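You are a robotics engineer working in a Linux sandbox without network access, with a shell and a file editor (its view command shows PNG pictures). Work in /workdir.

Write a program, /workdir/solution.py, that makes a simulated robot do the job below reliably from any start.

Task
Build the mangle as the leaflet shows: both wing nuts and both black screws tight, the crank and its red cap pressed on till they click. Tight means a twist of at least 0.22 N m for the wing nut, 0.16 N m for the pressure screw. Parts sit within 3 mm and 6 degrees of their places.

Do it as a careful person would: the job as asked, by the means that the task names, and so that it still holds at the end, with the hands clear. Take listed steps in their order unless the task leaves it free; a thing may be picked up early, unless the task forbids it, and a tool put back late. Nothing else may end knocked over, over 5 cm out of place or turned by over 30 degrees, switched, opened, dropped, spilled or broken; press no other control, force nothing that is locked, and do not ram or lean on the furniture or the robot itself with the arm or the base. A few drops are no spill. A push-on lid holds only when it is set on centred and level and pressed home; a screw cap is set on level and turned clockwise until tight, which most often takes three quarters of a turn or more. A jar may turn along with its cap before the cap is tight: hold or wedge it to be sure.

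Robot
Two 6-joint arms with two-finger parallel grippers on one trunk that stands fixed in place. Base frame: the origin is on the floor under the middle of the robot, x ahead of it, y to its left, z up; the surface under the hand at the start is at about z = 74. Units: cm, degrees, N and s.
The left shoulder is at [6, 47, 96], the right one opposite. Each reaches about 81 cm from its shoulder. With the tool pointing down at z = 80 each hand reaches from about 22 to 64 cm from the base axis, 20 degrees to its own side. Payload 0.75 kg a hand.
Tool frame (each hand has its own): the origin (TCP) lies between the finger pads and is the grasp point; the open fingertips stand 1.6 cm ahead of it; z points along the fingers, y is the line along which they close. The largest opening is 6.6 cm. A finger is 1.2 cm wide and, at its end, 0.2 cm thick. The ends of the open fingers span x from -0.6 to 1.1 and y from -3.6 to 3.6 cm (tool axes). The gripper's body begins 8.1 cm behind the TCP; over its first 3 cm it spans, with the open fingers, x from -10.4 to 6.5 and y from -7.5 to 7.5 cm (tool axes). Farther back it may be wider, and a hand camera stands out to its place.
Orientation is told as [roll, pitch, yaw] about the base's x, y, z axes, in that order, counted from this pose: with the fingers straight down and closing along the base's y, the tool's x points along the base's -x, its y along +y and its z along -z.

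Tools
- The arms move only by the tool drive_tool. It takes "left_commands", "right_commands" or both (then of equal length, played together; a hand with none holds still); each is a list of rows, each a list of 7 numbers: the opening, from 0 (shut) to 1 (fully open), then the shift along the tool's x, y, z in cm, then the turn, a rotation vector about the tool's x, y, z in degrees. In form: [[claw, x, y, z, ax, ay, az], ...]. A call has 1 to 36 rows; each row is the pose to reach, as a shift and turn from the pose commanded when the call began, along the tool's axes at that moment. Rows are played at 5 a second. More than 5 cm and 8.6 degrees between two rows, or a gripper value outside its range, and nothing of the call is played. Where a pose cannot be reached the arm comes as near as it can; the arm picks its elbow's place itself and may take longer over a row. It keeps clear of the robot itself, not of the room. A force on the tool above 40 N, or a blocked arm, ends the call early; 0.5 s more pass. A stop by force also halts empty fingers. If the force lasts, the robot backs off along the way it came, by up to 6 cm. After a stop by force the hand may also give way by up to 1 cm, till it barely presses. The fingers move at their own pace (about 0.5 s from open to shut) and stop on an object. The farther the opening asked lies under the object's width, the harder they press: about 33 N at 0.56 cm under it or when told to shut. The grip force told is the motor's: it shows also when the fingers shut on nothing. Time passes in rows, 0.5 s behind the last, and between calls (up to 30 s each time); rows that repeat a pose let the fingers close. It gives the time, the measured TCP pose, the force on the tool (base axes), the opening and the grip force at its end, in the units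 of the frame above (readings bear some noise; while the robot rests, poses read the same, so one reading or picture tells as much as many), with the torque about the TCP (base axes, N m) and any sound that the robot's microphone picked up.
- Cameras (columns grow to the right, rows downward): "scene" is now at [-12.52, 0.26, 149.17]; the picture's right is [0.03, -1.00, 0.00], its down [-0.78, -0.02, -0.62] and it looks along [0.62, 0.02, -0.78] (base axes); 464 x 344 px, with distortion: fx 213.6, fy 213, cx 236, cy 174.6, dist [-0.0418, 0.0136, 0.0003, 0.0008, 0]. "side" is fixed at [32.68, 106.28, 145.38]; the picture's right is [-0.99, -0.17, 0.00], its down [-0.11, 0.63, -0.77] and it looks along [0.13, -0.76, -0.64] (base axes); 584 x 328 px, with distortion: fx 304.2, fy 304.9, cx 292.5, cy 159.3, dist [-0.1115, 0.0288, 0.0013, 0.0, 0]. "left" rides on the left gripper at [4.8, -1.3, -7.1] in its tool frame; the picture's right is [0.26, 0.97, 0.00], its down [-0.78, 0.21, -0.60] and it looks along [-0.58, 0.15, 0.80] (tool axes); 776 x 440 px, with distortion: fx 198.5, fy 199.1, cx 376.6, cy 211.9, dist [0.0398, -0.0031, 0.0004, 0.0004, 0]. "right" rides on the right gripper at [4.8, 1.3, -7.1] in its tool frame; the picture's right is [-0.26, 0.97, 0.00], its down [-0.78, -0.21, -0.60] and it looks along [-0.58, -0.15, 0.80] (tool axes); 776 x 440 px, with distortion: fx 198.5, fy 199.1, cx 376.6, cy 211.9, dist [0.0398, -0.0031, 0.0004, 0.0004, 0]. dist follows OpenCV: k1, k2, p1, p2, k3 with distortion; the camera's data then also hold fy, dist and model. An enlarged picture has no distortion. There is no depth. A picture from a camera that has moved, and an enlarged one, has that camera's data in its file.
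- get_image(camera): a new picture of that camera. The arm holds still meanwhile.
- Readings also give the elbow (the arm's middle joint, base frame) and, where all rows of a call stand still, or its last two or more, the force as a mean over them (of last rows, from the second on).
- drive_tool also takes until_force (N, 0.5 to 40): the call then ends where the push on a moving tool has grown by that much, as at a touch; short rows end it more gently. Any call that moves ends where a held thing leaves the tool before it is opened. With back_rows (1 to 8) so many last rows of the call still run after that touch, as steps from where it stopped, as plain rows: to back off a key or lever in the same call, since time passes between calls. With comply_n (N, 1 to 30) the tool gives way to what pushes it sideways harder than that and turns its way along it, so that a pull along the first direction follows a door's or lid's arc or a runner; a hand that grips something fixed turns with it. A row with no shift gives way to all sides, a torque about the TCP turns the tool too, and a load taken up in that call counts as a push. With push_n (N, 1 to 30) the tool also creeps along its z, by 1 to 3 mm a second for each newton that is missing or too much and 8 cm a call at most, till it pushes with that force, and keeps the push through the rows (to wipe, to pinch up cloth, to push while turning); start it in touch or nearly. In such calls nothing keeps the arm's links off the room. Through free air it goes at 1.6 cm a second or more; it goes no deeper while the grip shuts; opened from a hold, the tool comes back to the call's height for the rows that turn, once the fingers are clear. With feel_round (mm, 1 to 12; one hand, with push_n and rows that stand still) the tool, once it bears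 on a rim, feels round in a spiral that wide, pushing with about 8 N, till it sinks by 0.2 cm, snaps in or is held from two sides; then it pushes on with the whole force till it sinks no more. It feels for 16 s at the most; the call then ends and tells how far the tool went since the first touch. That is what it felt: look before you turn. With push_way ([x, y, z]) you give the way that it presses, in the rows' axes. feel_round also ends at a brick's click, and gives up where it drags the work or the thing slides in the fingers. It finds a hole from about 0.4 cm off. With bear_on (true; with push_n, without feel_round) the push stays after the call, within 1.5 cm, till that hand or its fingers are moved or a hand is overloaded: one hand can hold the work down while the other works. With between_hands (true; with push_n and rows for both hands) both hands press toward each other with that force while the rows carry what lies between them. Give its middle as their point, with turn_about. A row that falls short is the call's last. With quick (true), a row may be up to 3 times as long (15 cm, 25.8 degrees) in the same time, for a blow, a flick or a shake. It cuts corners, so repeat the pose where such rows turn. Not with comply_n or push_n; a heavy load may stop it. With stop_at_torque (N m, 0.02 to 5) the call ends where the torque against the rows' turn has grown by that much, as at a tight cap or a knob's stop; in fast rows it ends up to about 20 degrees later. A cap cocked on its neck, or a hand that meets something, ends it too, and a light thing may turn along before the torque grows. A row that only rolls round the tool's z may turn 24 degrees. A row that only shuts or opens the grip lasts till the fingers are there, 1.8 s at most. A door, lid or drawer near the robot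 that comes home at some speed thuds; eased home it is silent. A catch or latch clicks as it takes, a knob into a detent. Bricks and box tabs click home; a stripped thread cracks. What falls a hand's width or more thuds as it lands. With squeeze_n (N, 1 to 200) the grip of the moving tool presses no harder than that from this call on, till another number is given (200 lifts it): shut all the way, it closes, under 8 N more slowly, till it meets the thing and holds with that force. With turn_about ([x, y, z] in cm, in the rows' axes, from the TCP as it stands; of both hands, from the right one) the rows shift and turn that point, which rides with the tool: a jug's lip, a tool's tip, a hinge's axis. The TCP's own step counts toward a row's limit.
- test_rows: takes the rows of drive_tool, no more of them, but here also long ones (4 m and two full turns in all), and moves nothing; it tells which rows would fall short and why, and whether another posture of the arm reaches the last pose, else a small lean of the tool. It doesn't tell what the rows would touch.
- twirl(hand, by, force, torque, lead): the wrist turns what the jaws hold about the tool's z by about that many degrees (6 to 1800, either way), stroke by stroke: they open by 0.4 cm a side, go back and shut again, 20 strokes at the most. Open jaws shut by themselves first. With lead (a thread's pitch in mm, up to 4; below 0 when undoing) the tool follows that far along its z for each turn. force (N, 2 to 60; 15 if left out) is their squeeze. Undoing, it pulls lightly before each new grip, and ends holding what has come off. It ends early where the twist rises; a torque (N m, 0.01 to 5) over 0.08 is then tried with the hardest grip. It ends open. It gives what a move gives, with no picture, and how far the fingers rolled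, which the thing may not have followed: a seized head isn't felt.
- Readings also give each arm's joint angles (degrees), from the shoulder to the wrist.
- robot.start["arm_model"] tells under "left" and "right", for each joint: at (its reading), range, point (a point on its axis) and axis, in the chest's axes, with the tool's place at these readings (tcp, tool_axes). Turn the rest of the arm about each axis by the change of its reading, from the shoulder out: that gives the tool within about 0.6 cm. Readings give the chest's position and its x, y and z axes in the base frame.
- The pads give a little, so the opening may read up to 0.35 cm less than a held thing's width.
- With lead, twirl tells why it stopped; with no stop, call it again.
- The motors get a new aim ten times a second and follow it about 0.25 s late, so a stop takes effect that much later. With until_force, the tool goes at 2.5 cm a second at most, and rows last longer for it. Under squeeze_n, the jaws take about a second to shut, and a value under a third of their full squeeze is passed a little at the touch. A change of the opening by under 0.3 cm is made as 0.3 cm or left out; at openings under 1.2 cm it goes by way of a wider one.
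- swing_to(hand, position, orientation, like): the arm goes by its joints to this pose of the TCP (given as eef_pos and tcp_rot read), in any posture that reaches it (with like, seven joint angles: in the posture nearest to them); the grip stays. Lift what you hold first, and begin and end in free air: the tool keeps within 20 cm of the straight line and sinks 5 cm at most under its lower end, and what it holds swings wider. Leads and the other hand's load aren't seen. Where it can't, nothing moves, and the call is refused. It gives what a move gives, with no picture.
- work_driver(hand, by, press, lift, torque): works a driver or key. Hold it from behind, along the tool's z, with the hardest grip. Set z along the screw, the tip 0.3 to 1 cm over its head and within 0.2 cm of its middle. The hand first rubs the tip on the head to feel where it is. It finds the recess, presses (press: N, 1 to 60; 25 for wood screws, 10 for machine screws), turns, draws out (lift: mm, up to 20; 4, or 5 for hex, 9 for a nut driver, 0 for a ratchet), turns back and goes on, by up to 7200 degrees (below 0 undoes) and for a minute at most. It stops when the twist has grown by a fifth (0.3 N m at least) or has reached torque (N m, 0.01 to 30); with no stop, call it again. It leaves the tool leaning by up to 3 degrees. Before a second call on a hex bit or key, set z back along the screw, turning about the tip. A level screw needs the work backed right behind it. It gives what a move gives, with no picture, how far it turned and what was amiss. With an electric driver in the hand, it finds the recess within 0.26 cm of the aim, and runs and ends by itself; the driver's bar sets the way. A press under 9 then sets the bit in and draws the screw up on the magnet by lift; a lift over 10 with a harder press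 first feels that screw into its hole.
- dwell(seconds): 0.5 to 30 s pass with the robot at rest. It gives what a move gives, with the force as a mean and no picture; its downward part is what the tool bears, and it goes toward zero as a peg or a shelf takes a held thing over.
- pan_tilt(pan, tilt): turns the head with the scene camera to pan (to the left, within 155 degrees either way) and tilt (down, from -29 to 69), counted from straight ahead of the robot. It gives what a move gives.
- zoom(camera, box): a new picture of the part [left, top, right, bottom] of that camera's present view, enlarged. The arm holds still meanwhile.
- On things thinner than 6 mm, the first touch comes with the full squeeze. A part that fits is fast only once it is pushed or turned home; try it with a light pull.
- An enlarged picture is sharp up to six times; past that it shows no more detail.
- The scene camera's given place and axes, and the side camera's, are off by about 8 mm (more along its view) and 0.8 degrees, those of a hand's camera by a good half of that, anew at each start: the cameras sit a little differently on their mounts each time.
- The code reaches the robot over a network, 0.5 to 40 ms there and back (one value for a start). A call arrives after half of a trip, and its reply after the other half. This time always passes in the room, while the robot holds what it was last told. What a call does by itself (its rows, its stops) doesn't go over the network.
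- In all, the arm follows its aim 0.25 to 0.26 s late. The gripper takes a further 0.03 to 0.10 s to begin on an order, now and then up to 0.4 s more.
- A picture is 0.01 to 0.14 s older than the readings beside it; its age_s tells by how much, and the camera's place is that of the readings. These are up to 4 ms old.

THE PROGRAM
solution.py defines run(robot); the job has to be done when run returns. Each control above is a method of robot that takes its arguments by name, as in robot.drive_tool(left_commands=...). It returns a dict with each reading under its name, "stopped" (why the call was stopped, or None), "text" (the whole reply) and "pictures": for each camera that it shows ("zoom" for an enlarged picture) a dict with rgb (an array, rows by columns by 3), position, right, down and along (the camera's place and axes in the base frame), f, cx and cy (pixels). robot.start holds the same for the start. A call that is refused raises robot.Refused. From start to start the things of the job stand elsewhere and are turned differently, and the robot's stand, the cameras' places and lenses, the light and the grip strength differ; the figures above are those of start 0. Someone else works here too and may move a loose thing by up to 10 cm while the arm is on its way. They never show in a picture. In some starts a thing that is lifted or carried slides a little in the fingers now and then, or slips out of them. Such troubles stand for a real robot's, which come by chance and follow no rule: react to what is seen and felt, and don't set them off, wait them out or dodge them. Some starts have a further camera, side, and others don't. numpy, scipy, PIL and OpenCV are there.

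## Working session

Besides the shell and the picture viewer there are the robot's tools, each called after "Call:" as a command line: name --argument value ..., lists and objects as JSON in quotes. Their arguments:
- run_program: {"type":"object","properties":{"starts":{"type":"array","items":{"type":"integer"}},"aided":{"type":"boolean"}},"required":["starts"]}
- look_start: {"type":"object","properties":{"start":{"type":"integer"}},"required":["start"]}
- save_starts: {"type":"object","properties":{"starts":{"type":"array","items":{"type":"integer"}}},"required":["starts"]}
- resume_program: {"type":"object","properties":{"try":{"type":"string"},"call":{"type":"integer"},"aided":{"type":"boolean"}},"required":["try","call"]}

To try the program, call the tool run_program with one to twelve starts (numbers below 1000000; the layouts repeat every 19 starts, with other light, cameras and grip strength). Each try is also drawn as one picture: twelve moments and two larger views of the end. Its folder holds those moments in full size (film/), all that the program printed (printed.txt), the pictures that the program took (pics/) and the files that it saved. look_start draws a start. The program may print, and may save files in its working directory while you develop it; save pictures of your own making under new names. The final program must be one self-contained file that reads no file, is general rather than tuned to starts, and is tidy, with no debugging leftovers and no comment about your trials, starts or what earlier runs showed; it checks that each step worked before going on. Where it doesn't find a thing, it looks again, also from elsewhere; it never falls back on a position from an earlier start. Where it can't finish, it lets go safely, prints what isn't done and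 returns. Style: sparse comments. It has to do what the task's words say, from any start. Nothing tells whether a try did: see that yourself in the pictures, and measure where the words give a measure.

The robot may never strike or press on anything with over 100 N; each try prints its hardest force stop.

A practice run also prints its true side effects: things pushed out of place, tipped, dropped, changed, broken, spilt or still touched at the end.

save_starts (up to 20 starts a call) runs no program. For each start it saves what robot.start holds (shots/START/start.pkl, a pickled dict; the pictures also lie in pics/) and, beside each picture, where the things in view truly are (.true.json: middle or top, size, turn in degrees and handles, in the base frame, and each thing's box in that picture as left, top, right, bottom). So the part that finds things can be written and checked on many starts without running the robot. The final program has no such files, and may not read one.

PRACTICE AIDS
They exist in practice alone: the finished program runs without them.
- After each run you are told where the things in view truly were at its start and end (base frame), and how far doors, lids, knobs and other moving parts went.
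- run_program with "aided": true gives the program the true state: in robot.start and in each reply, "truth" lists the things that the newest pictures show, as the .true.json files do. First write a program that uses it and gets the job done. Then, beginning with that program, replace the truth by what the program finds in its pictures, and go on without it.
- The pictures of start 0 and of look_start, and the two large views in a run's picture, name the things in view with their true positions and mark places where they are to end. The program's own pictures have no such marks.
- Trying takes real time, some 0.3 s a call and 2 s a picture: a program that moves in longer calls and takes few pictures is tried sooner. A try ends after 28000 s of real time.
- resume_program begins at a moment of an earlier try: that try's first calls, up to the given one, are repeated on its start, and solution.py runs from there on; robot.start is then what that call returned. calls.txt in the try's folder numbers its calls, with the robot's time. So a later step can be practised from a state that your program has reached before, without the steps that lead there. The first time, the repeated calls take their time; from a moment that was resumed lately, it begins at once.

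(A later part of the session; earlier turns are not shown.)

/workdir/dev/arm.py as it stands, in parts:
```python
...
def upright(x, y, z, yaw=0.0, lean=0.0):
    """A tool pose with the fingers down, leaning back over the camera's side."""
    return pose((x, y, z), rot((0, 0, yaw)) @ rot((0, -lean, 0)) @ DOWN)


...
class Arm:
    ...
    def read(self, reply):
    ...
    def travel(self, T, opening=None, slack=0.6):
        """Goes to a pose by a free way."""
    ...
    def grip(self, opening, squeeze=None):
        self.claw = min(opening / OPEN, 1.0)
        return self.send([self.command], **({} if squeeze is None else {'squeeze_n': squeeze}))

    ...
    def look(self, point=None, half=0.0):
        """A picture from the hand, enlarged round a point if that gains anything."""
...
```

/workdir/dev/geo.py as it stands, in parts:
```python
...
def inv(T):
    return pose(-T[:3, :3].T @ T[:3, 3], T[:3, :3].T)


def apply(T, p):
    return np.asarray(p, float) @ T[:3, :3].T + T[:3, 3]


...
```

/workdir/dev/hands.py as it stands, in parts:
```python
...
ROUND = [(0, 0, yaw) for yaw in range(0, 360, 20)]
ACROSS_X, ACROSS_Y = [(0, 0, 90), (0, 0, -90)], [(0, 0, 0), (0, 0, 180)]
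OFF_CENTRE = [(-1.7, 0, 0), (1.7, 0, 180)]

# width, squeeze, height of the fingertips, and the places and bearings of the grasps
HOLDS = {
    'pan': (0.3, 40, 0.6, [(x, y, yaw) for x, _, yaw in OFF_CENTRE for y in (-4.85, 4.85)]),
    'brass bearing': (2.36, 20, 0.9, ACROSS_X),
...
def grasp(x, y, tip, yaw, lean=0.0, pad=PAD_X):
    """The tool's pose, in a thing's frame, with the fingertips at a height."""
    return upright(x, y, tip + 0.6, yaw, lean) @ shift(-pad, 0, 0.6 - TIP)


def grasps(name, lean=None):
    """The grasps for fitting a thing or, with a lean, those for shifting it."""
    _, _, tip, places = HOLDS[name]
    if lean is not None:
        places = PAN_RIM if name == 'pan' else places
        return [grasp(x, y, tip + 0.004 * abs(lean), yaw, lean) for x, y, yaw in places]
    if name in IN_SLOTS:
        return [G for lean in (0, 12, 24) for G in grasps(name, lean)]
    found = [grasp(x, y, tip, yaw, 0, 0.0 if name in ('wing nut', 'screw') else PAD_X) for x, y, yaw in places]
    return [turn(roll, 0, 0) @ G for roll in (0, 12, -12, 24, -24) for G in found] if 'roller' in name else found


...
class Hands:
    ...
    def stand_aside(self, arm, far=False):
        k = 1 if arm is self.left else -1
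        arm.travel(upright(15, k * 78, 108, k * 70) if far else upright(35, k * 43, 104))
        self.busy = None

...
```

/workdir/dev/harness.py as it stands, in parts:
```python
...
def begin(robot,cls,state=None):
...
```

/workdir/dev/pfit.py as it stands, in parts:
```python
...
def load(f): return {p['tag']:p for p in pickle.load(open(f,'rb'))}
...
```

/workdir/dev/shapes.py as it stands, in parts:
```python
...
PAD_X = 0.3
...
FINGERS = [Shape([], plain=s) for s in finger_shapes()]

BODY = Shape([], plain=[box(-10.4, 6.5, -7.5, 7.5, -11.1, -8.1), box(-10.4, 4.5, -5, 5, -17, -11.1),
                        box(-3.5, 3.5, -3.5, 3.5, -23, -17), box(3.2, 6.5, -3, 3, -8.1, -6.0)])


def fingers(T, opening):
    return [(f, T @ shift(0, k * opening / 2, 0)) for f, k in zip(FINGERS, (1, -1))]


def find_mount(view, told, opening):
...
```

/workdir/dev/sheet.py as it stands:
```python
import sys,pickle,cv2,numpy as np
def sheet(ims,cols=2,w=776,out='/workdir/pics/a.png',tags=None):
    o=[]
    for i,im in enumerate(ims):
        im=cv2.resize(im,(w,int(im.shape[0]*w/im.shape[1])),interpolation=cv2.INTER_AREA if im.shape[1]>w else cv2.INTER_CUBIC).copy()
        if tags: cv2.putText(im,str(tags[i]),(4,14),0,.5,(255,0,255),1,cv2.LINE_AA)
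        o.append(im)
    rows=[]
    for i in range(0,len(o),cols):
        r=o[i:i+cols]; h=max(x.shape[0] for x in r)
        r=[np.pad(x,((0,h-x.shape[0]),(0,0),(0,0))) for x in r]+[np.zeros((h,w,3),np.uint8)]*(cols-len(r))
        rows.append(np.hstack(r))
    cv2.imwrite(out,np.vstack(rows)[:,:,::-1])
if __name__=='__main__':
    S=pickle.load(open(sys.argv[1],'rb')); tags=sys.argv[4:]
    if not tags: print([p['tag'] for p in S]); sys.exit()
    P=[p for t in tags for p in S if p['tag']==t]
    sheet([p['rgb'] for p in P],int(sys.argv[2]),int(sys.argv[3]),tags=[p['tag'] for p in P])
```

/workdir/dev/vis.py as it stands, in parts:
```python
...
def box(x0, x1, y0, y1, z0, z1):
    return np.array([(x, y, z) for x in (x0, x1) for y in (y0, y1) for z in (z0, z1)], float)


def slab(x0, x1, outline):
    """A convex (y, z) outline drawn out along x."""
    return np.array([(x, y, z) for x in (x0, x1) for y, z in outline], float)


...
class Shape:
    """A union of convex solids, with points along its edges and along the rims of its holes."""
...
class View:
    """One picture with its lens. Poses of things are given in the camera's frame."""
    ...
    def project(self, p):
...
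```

Call:
run_program --starts '[0,15]'

```text
start 0: the program ran to its end; ended at 181 s after 135 calls; force stops 0; side effects: mg pan is still touched; mg frame is still touched; picture: runs/018_start0/film.png
truly, at the start (base frame, cm): mangle frame middle [55.0, 18.3, 83.8], turned -76.0 degrees; drip pan middle [63.8, -14.0, 75.0], turned -63.0 degrees; drive roller middle [44.7, 38.4, 76.8], turned -92.0 degrees; pressure roller middle [43.5, 46.1, 76.8], turned -92.0 degrees; top bar middle [35.6, 16.8, 75.3], turned -96.0 degrees; brass bearing middle [32.2, 0.1, 75.1], turned -85.0 degrees; sliding bearing middle [40.4, 1.4, 75.7], turned -98.0 degrees; coil spring middle [39.9, -11.9, 75.4], turned -96.0 degrees; spring button middle [34.6, -12.5, 74.7], turned -92.0 degrees; feed board middle [62.6, 56.1, 74.5], turned 6.0 degrees; brass bearing middle [31.9, -5.5, 75.1], turned -104.0 degrees; sliding bearing middle [38.6, -5.5, 75.7], turned -114.0 degrees; coil spring middle [36.9, -17.0, 75.4], turned -90.0 degrees; spring button middle [44.0, -24.0, 74.7], turned -64.0 degrees; feed board middle [48.4, 67.7, 74.5], turned -2.0 degrees; wing nut middle [46.4, -0.5, 75.0], turned -2.0 degrees
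truly, at the end (base frame, cm): mangle frame middle [53.9, 16.5, 83.8], turned -65.0 degrees; drip pan middle [54.2, 16.7, 77.4], turned -68.0 degrees; drive roller middle [44.7, 38.4, 76.8], turned -92.0 degrees; pressure roller middle [43.5, 46.1, 76.8], turned -92.0 degrees; top bar middle [45.7, 79.2, 75.3], turned 0.0 degrees; brass bearing middle [32.2, 0.1, 75.1], turned -85.0 degrees; sliding bearing middle [40.4, 1.4, 75.7], turned -98.0 degrees; coil spring middle [39.9, -11.9, 75.4], turned -96.0 degrees; spring button middle [34.6, -12.5, 74.7], turned -92.0 degrees; feed board middle [62.6, 56.1, 74.5], turned 6.0 degrees; brass bearing middle [31.9, -5.5, 75.1], turned -104.0 degrees; sliding bearing middle [38.6, -5.5, 75.7], turned -114.0 degrees; coil spring middle [36.9, -17.0, 75.4], turned -90.0 degrees; spring button middle [44.0, -24.0, 74.7], turned -64.0 degrees; feed board middle [48.4, 67.7, 74.5], turned -2.0 degrees; wing nut middle [46.4, -0.5, 75.0], turned -2.0 degrees
23
 in')
    ~~~~~~~~~~~~^^^^^^^^^^^^^^^^^^^^^^^
  File "/workdir/dev/hands.py", line 341, in persist
    if action():
       ~~~~~~^^
  File "/workdir/dev/job.py", line 137, in action
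    goal = self.thread(arm, pan, place, 0.9, 0.95, [(8, 4, 0), (-8, -4, 0)])
  File "/workdir/dev/job.py", line 89, in thread
    raise Trouble(f'the {thing.name} does not go in')
world.Trouble: the pan does not go in

real 179

start 15: the program ran to its end; ended at 216 s after 140 calls; force stops 0; side effects: none; picture: runs/018_start15/film.png
truly, at the start (base frame, cm): mangle frame middle [56.1, 30.5, 83.8], turned -97.0 degrees; drip pan middle [57.3, -7.7, 75.0], turned -82.0 degrees; drive roller middle [52.2, 48.6, 76.8], turned -91.0 degrees; pressure roller middle [50.9, 56.3, 76.8], turned -91.0 degrees; top bar middle [34.8, 31.5, 75.3], turned -100.0 degrees; brass bearing middle [31.7, 12.6, 75.1], turned -89.0 degrees; sliding bearing middle [39.8, 15.3, 75.7], turned -93.0 degrees; coil spring middle [38.8, 0.4, 75.4], turned -88.0 degrees; spring button middle [32.9, 2.2, 74.7], turned -116.0 degrees; feed board middle [60.2, 66.1, 74.5], turned 7.0 degrees; brass bearing middle [31.6, 7.4, 75.1], turned -69.0 degrees; sliding bearing middle [39.4, 10.5, 75.7], turned -86.0 degrees; coil spring middle [43.6, 0.7, 75.4], turned -67.0 degrees; spring button middle [34.4, -2.6, 74.7], turned -116.0 degrees; feed board middle [58.6, 79.5, 74.5], turned 2.0 degrees; wing nut middle [55.6, 7.3, 75.0], turned 5.0 degrees
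truly, at the end (base frame, cm): mangle frame middle [56.1, 30.4, 83.8], turned -96.0 degrees; drip pan middle [56.2, 30.3, 76.6], turned -96.0 degrees; drive roller middle [52.2, 48.6, 76.8], turned -91.0 degrees; pressure roller middle [50.9, 56.3, 76.8], turned -91.0 degrees; top bar middle [37.5, 75.6, 75.3], turned 76.0 degrees; brass bearing middle [31.7, 12.6, 75.1], turned -89.0 degrees; sliding bearing middle [44.9, 69.5, 75.7], turned -59.0 degrees; coil spring middle [38.8, 0.4, 75.4], turned -88.0 degrees; spring button middle [32.9, 2.2, 74.7], turned -116.0 degrees; feed board middle [60.2, 66.1, 74.5], turned 7.0 degrees; brass bearing middle [31.6, 7.4, 75.1], turned -69.0 degrees; sliding bearing middle [39.4, 10.5, 75.7], turned -86.0 degrees; coil spring middle [43.6, 0.7, 75.4], turned -67.0 degrees; spring button middle [34.4, -2.6, 74.7], turned -116.0 degrees; feed board middle [58.6, 79.5, 74.5], turned 2.0 degrees; wing nut middle [55.6, 7.3, 75.0], turned 5.0 degrees
23
n run
    getattr(J,step)(); J.save(step)
    ~~~~~~~~~~~~~~~^^
  File "/workdir/dev/walk.py", line 208, in walk_frame
    self.tow(G, path)
    ~~~~~~~~^^^^^^^^^
  File "/workdir/dev/walk.py", line 157, in tow
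    return self.recover(frame)
           ~~~~~~~~~~~~^^^^^^^
  File "/workdir/dev/hands.py", line 366, in recover
    raise Trouble(f'lost the {thing.name}')
world.Trouble: lost the frame

real 195
```

```bash
cd /workdir; sed -n 8,34p runs/018_start0/log.txt | cut -c1-190; sed -n 8,42p runs/018_start15/log.txt | cut -c1-190
```

```text
[29 60s] === saved survey at call 29
[29 60s] shift top bar by left to [46. 80.] 180 lean 0
[31 66s] spot top bar 0.67 <8>
[37 72s] take top bar left miss [-0.19 -0.08 -0.12  0.35  0.03 -0.34] opening 2.56
[40 79s] holds top bar 0.70 [ 0.03  0.    0.08 -0.38 -0.33  0.08] <9>
[45 84s] === saved prepare at call 45
[45 84s] shift pan by right to [37. 16.] 105 lean 35
[48 92s] spot pan 0.75 <10>
[54 97s] take pan right miss [ 0.11  0.15  0.   -0.26 -0.02 -0.33] opening 0.22
[57 103s] holds pan 0.65 [ 0.09  0.01 -0.11  0.57  0.19 -0.04] <11>
[61 107s] fetch pan lean 0 height 0.0
[64 115s] spot pan 0.80 <12>
[70 121s] take pan left miss [-0.08 -0.03 -0.01  0.08  0.33  0.14] opening 0.22
[73 123s] locate 0.69 n 162 fix [-0.01  0.08  0.08  0.23  0.05 -0.32] <13>
[73 123s] holds pan 0.70 [-0.04 -0.02  0.13 -0.64 -0.18 -0.48] <14>
[76 127s] locate 0.54 n 148 fix [-0.35 -0.05 -0.06 -0.5   0.27  0.14] <15>
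[76 127s] holds pan 0.60 [-0.15 -0.1   0.22 -1.65 -0.77  0.65] <16>
[81 132s]   sink 0.85 miss [ 0.17 -0.56  0.54] [-0.21  0.36  0.09] f [-1.3  5.4  5. ]
[82 133s]   sink 0.55 miss [ 0.17 -0.47  0.44] [-0.23  0.37  0.4 ] f [-5.8  9.3  3.2]
[83 134s]   sink 0.25 miss [ 0.26 -0.28 -0.07] [-0.27  0.5   0.72] f [-14.2  15.5   8.3]
[85 135s] locate 0.48 n 138 fix [ 0.2   0.12  0.14  0.14 -0.48 -0.08] <17>
[85 135s] holds pan 0.51 [-0.11  0.01  0.16 -1.09 -1.23 -0.43] <18>
[90 140s]   sink 0.85 miss [ 0.45 -0.49  0.69] [-0.38  0.72  0.4 ] f [-9.7 16.8 12.2]
[92 141s] locate 0.45 n 156 fix [ 0.1  -0.14 -0.07  0.06  0.09  0.35] <19>
[92 141s] holds pan 0.51 [ 0.03 -0.02  0.04  0.02 -0.18  0.23] <20>
[97 146s]   sink 0.85 miss [ 0.54 -0.48  1.28] [-0.45  0.84  0.5 ] f [-5.3 12.2 13.5]
[99 147s] locate 0.34 n 146 fix [ 0.25  0.17  0.24 -0.31 -0.07  0.66] <21>
[30 60s] === saved survey at call 30
[30 60s] shift top bar by left to [38. 75.] -105 lean 0
[32 66s] spot top bar 0.65 <8>
[37 72s] take top bar left miss [ 0.   -0.04 -0.04  0.08 -0.12  0.11] opening 2.58
[41 81s] holds top bar 0.69 [-0.12  0.05  0.69  0.25 -0.47  0.18] <9>
[45 85s] === saved prepare at call 45
[45 85s] shift pan by left to [37. 28.] 90 lean 45
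[47 93s] spot pan 0.69 <10>
[52 98s] take pan left miss [-0.03  0.02  0.02  0.08  0.03  0.13] opening 0.21
[55 105s] holds pan 0.47 [ 0.05  0.16  0.01 -0.64  0.2  -0.25] <11>
[59 109s] fetch pan lean 0 height 0.0
[61 113s] spot pan 0.80 <12>
[67 119s] take pan left miss [ 0.05 -0.16 -0.08  0.29 -0.06  0.16] opening 0.21
[70 122s] locate 0.58 n 412 fix [-0.   -0.08  0.05 -0.17  0.04 -0.4 ] <13>
[70 122s] holds pan 0.76 [ 0.01  0.    0.14 -0.19 -0.37  0.27] <14>
[73 126s] locate 0.60 n 202 fix [-0.    0.13  0.1   0.41 -0.23  0.96] <15>
[73 126s] holds pan 0.57 [-0.01 -0.01 -0.01  0.23  0.3   0.07] <16>
[78 130s]   sink 0.85 miss [ 0.39 -0.25  0.13] [-0.16  0.19  0.34] f [-1.1  5.8  3.6]
[79 132s]   sink 0.55 miss [ 0.78 -0.36  0.34] [-0.21  0.32  0.51] f [-0.7  5.7  7.1]
[81 133s] locate 0.61 n 212 fix [-0.06  0.03 -0.02 -0.2   0.07 -0.15] <17>
[81 133s] holds pan 0.56 [-0.01  0.01 -0.07  0.37 -0.13 -0.07] <18>
[86 137s]   sink 0.85 miss [-0.37 -0.02  0.05] [-0.24  0.07  0.02] f [-2.   3.3  1.6]
[87 138s]   sink 0.55 miss [-0.07  0.27  0.26] [-0.3   0.13  0.15] f [0.2 4.4 6.2]
[88 140s]   sink 0.25 miss [0.02 0.17 0.28] [-0.28  0.15  0.31] f [ 0.8  4.5 10.2]
[89 141s]   sink -0.05 miss [0.12 0.17 0.28] [-0.28  0.16  0.6 ] f [-1.9  4.7 14.5]
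[91 142s] locate 0.58 n 203 fix [ 0.04 -0.01  0.03  0.03 -0.01 -0.05] <19>
[91 142s] holds pan 0.57 [-0.04  0.   -0.02 -0.08  1.77 -0.12] <20>
[96 146s]   sink 0.85 miss [ 0.12  0.12 -0.22] [0.05 0.07 0.06] f [-2.9  1.6  0.5]
[97 147s]   sink 0.55 miss [0.22 0.04 0.02] [-0.11  0.02 -0.02] f [ 1.6  0.7 -0.5]
[98 148s]   sink 0.25 miss [ 0.31 -0.05  0.04] [-0.08  0.1   0.09] f [-3.   2.2 -1.1]
[99 149s]   sink -0.05 miss [ 0.39 -0.15  0.35] [-0.09  0.18  0.2 ] f [-3.7  3.4  2.8]
[103 152s] locate 0.51 n 355 fix [-0.04 -0.12  0.13 -0.63  0.15 -0.13] <21>
[104 152s] seated pan 0.56 n 168 off [ 0.18 -0.07  0.22] [ 0.91 -0.1   0.44] <22>
[105 154s] === saved put_pan at call 105
[105 154s] shift red bearing by left to [46. 69.] 120 lean 12
```

```bash
cd /workdir/dev; sed -n 43,50p ../runs/018_start15/log.txt | cut -c1-190; python - <<'E'
import cv2,glob
from sheet import sheet
R=lambda r,k:cv2.imread(f'/workdir/runs/018_start{r}/dbg/{k}')[:,:,::-1]
sheet([R(0,'13.jpg'),R(0,'15.jpg'),R(15,'19.jpg'),R(15,'21.jpg'),R(15,'25.jpg'),cv2.imread('/workdir/runs/018_start0/film/'+sorted(__import__('os').listdir('/workdir/runs/018_start0/film'))[8])[:,:,::-1]],2,700)
E
```

```text
[107 160s] spot red bearing 0.74 <23>
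[114 166s] take red bearing left miss [-0.21 -0.08 -0.17  0.13 -0.07  0.37] opening 2.28
[117 173s] holds red bearing 0.56 [ 0.16  0.02  0.09  0.39  0.63 -0.34] <24>
[121 178s] shift wing nut by left to [32. 76.] 60 lean 0
[123 184s] spot wing nut 0.51 <25>
[129 190s] take wing nut left miss [-0.08 -0.06  0.02  0.16 -0.36 -0.09] opening 1.5
[133 200s] holds wing nut 0.45 [-0.02  0.03 -0.02  0.09 -0.08  0.32] <26>
[137 204s] walk [ 56.78  29.44 -97.54] reach -5.4 goal [  45.     30.44 -105.  ] 5.0
```

View /workdir/pics/a.png

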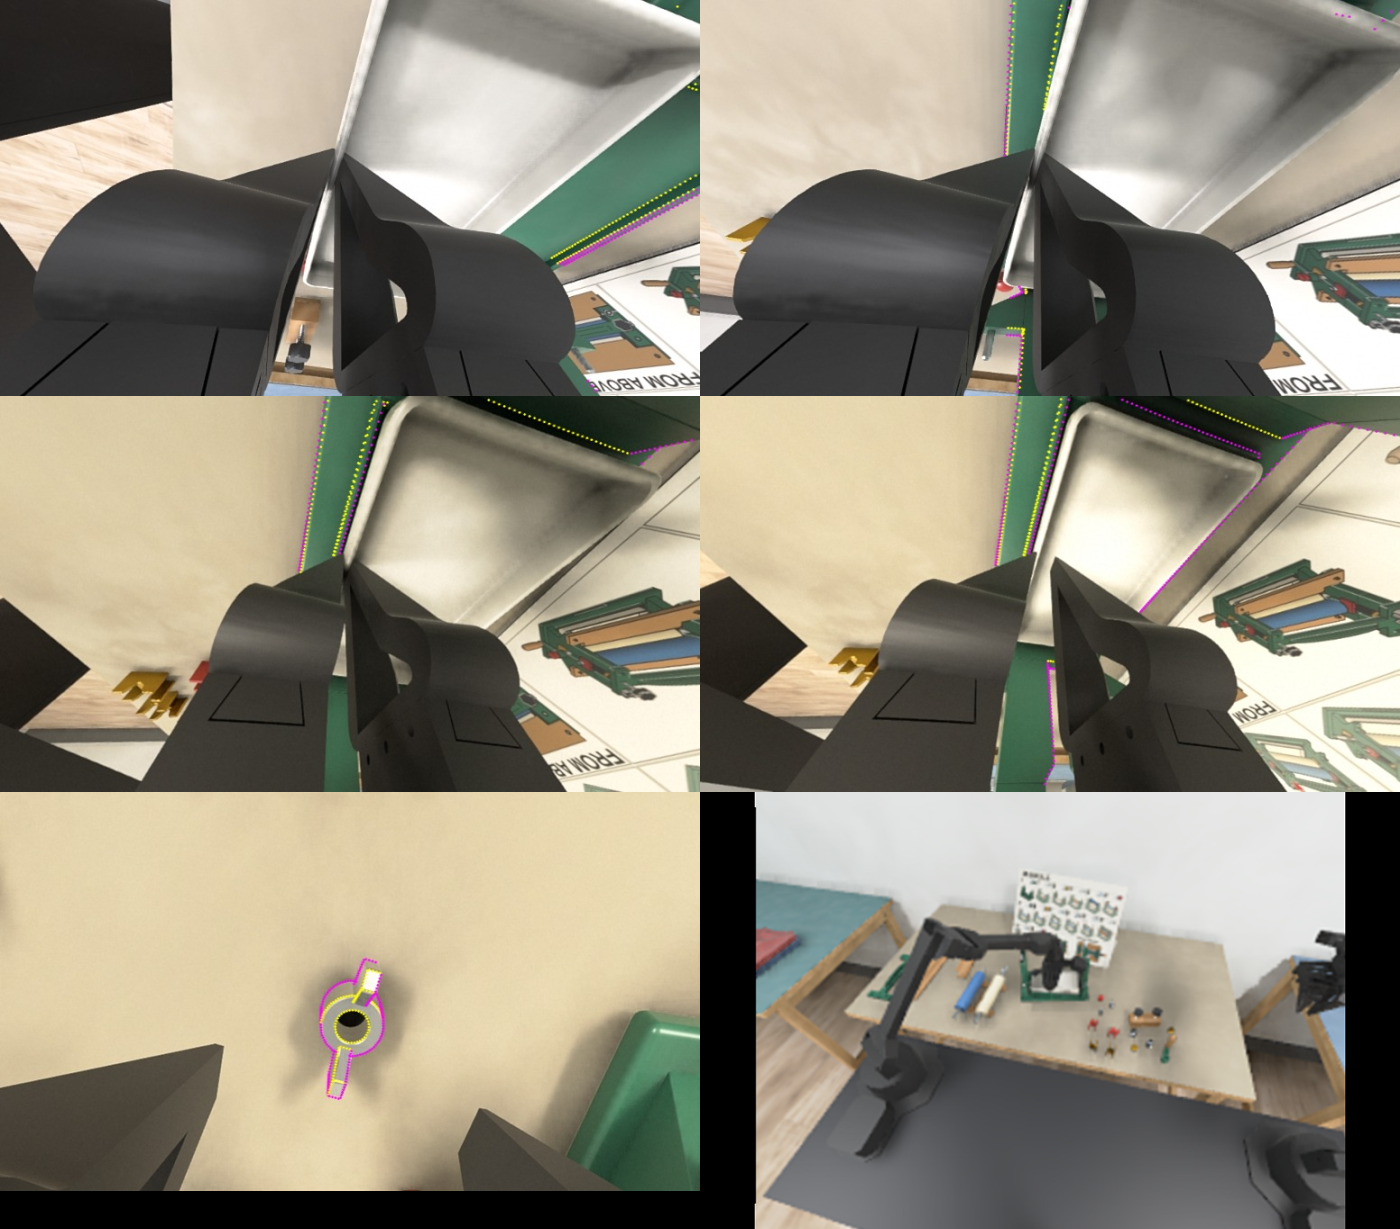

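```bash
cd /workdir; cat > solution.py <<'E'
import sys; sys.path.insert(0,'/workdir/dev')
from job import *
import harness,pickle
@harness.guard
def run(robot):
    J=harness.begin(robot,Job,'/workdir/runs/018_start15/state_survey.pkl'); L,R=J.left,J.right
    J.stand_aside(L); out=[]
    C=upright(32,-22,112,90,54)
    R.travel(C)
    for T in (upright(32,14,104,0),upright(32,14,104,-90),upright(32,14,104,-170),upright(32,12,112,-90,80)):
        L.travel(T,3.0)
        s=R.look(apply(L.T,(0,0,-10)),16)
        out.append((s.view.rgb,s.view.f,s.view.c,s.view.dist,inv(s.camera)@L.T,L.opening))
    pickle.dump(out,open('grip.pkl','wb'))
E
```

```text
(no output)
```

Call:
resume_program --try "018_start15" --call 30

```text
start 15: the program ran to its end; ended at 80 s after 10 calls; force stops 0; side effects: none; picture: runs/019_start15/film.png
truly, at the start (base frame, cm): mangle frame middle [56.1, 30.5, 83.8], turned -97.0 degrees; drip pan middle [57.3, -7.7, 75.0], turned -82.0 degrees; drive roller middle [52.2, 48.6, 76.8], turned -91.0 degrees; pressure roller middle [50.9, 56.3, 76.8], turned -91.0 degrees; top bar middle [34.8, 31.5, 75.3], turned -100.0 degrees; brass bearing middle [31.7, 12.6, 75.1], turned -89.0 degrees; sliding bearing middle [39.8, 15.3, 75.7], turned -93.0 degrees; coil spring middle [38.8, 0.4, 75.4], turned -88.0 degrees; spring button middle [32.9, 2.2, 74.7], turned -116.0 degrees; feed board middle [60.2, 66.1, 74.5], turned 7.0 degrees; brass bearing middle [31.6, 7.4, 75.1], turned -69.0 degrees; sliding bearing middle [39.4, 10.5, 75.7], turned -86.0 degrees; coil spring middle [43.6, 0.7, 75.4], turned -67.0 degrees; spring button middle [34.4, -2.6, 74.7], turned -116.0 degrees; feed board middle [58.6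, 79.5, 74.5], turned 2.0 degrees; wing nut middle [55.6, 7.3, 75.0], turned 5.0 degrees
truly, at the end (base frame, cm): mangle frame middle [56.1, 30.5, 83.8], turned -97.0 degrees; drip pan middle [57.3, -7.7, 75.0], turned -82.0 degrees; drive roller middle [52.2, 48.6, 76.8], turned -91.0 degrees; pressure roller middle [50.9, 56.3, 76.8], turned -91.0 degrees; top bar middle [34.8, 31.5, 75.3], turned -100.0 degrees; brass bearing middle [31.7, 12.6, 75.1], turned -89.0 degrees; sliding bearing middle [39.8, 15.3, 75.7], turned -93.0 degrees; coil spring middle [38.8, 0.4, 75.4], turned -88.0 degrees; spring button middle [32.9, 2.2, 74.7], turned -116.0 degrees; feed board middle [60.2, 66.1, 74.5], turned 7.0 degrees; brass bearing middle [31.6, 7.4, 75.1], turned -69.0 degrees; sliding bearing middle [39.4, 10.5, 75.7], turned -86.0 degrees; coil spring middle [43.6, 0.7, 75.4], turned -67.0 degrees; spring button middle [34.4, -2.6, 74.7], turned -116.0 degrees; feed board middle [58.6, 79.5, 74.5], turned 2.0 degrees; wing nut middle [55.6, 7.3, 75.0], turned 5.0 degrees
real 14
```

```bash
cd /workdir/dev; cat > t21.py <<'E'
import pickle,sys
from pfit import *
D=pickle.load(open('/workdir/runs/019_start15/grip.pkl','rb')); ims=[]
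for n,(rgb,f,c,dist,X,op) in enumerate(D):
    v=View(dict(rgb=rgb,f=f[0],fy=f[1],cx=c[0]+.5,cy=c[1]+.5,dist=dist,position=[0,0,0],right=EX,down=EY,along=EZ))
    g=(255*(rgb/255.)**.55).astype(np.uint8); S=2
    im=cv2.resize(g,None,fx=S,fy=S,interpolation=cv2.INTER_CUBIC)
    if len(sys.argv)>1:
        for sol in BODY.solids+[s+(0,k*op/2,0) for F,k in zip(FINGERS,(1,-1)) for s in F.solids]:
            cv2.polylines(im,[cv2.convexHull(((v.project(apply(X,sol))+.5)*S).astype(np.int32))],True,(255,0,255),1,cv2.LINE_AA)
    else:
        pl={0:lambda a,b:(a,0,b),1:lambda a,b:(0,a,b),2:lambda a,b:(a,0,b),3:lambda a,b:(a,b,-9)}[n]
        for a in range(-12,13,2):
            for b in (range(-24,3,2) if n<3 else range(-12,13,2)):
                p=((v.project(apply(X,pl(a,b)))[0]+.5)*S).astype(int); cv2.circle(im,tuple(p),3 if a%10==0 and b%10==0 else 1,(255,0,0) if a>=0 else (0,255,0),-1)
    p=(v.project(apply(X,box(-12,12,-8,8,-22,2) if n<3 else box(-12,9,-9,9,-10,-8)))*S).astype(int); lo=np.maximum(p.min(0),0); hi=p.max(0); ims.append(im[lo[1]:hi[1],lo[0]:hi[0]])
    print(inv(X)[:3,3])
sheet(ims,2,700)
E
python t21.py
```

```text
[  1.46 -44.05  -7.7 ]
[-43.71  -1.36  -7.27]
[-9.4  43.07 -7.91]
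[-6.83 -1.63 41.36]
```

View /workdir/pics/a.png

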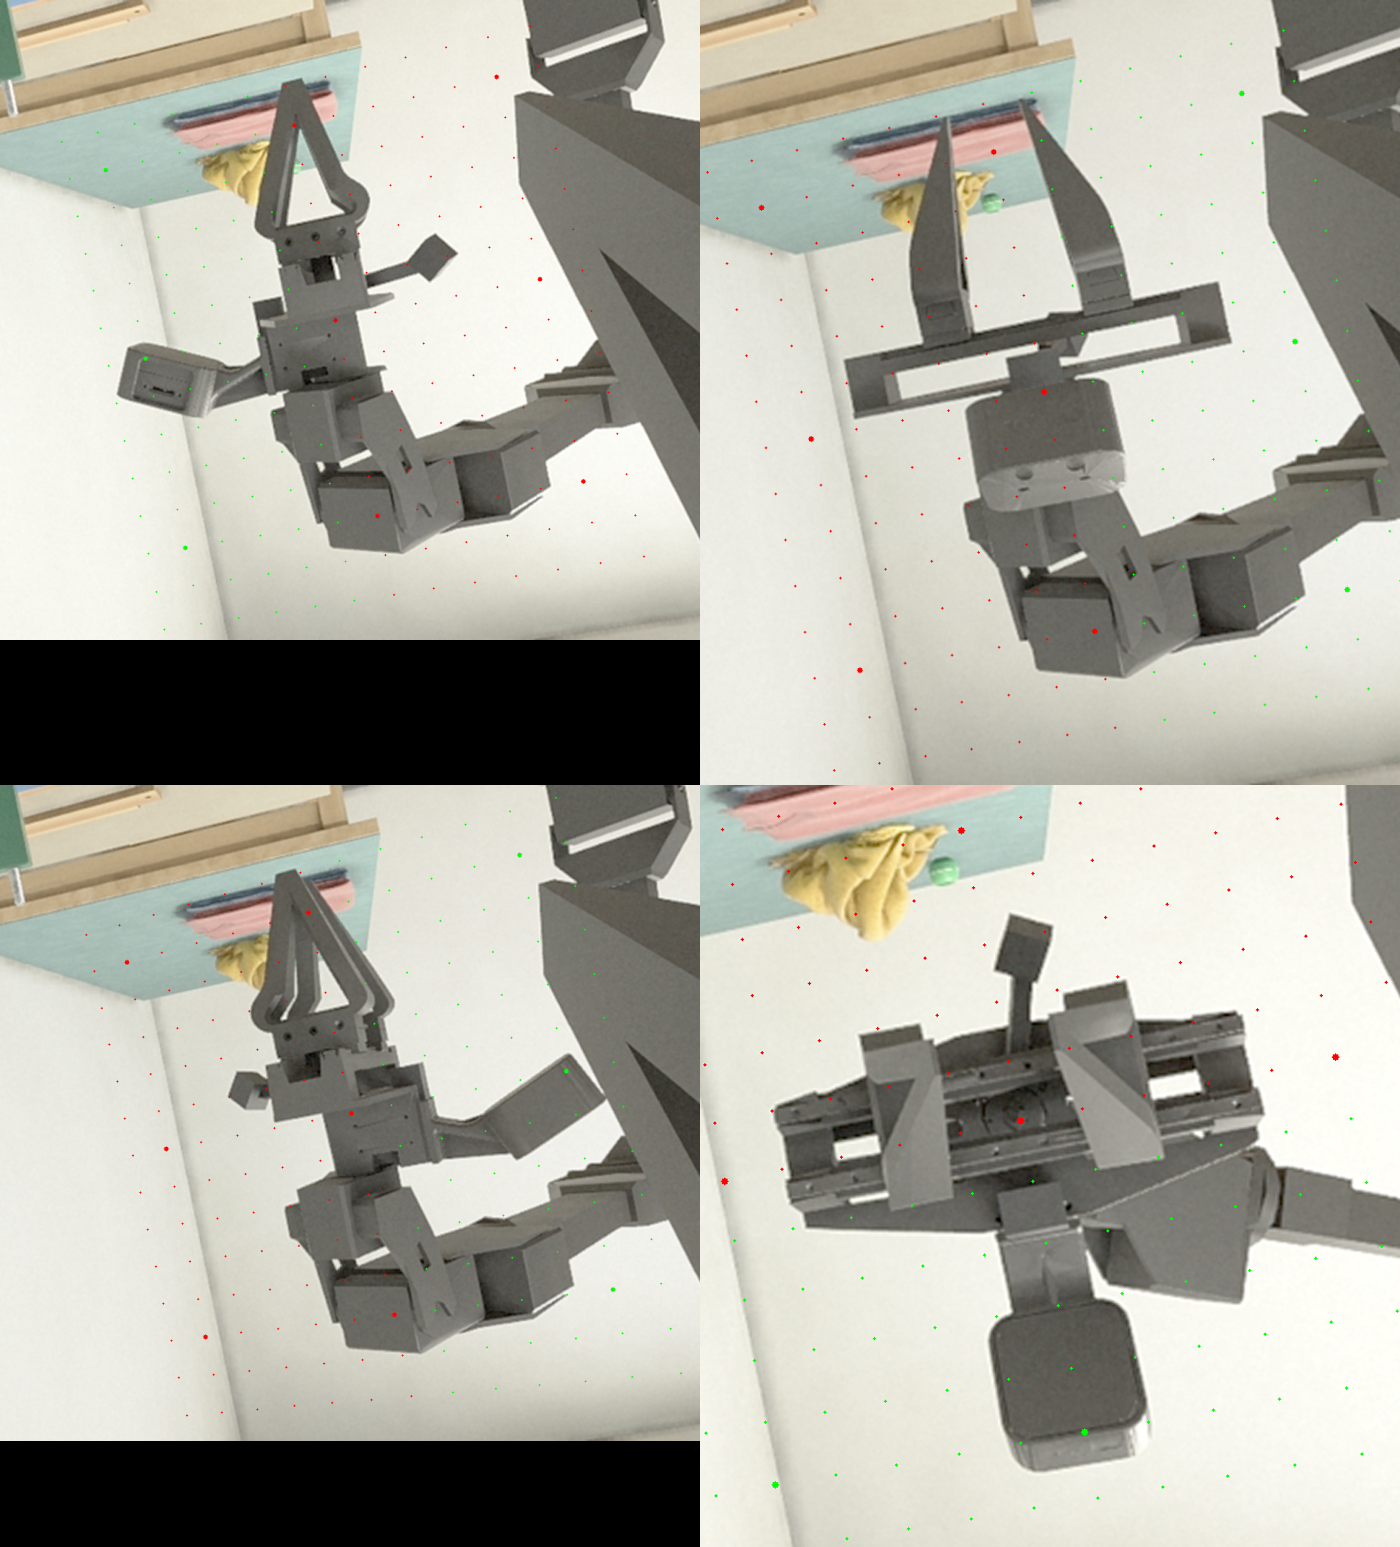

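```bash
cd /workdir/dev; python - <<'E'
s=open('shapes.py').read()
a=s.index("BODY = "); b=s.index("def fingers(")
s=s[:a]+'''BODY = Shape([], plain=[
    np.vstack([box(-1.9, 1.9, -7.7, 7.7, -10.1, -7.7), box(-2.5, 2.2, -7.7, 7.7, -10.1, -9.5), box(-3.4, 3, -2, 2, -10.1, -9.5)]),
    box(-3.5, 2.6, -2.6, 2.6, -14, -9.5), box(-3.5, 3.5, -3.5, 3.5, -23, -14),
    slab(-2.2, 2.2, [(-10.4, -9.6), (-11.45, -12.1), (-8.1, -13.8), (-3.3, -13.8), (-3.3, -10.2)])[:, [1, 0, 2]],
    slab(-2.1, 2.1, [(1.9, -8.4), (5.7, -7.3), (6.65, -8.5), (5.15, -9.7), (1.9, -9.4)])[:, [1, 0, 2]]])


'''+s[b:]
open('shapes.py','w').write(s)
s=open('hands.py').read()
s=s.replace("OFF_CENTRE = [(-1.7, 0, 0), (1.7, 0, 180)]\n","")
s=s.replace("[(x, y, yaw) for x, _, yaw in OFF_CENTRE for y in (-4.85, 4.85)]","[(0, y, yaw) for yaw in (0, 180) for y in (-4.85, 4.85)]")
s=s.replace("OFF_CENTRE","ACROSS_Y")
s=s.replace("""    found = [grasp(x, y, tip, yaw, 0, 0.0 if name in ('wing nut', 'screw') else PAD_X) for x, y, yaw in places]
""","""    lean = 15 if name == 'pan' or 'roller' in name else 0
    found = [grasp(x, y, tip, yaw, lean, 0.0 if name in ('wing nut', 'screw') else PAD_X) for x, y, yaw in places]
""")
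open('hands.py','w').write(s)
E
sed -n 51,54p ../runs/018_start15/log.txt | cut -c1-150; python - <<'E'
import cv2,glob
from sheet import sheet
R=lambda r,k:cv2.imread(f'/workdir/runs/018_start{r}/dbg/{k}')[:,:,::-1]
sheet([R(15,'27.jpg'),R(15,'22.jpg'),R(15,'25r.png'),R(15,'26.jpg')],2,700)
E
```

```text
[140 216s] spot frame 0.00 <27>
Traceback (most recent call last):
  File "/workdir/dev/harness.py", line 57, in run
    try: f(robot)
```

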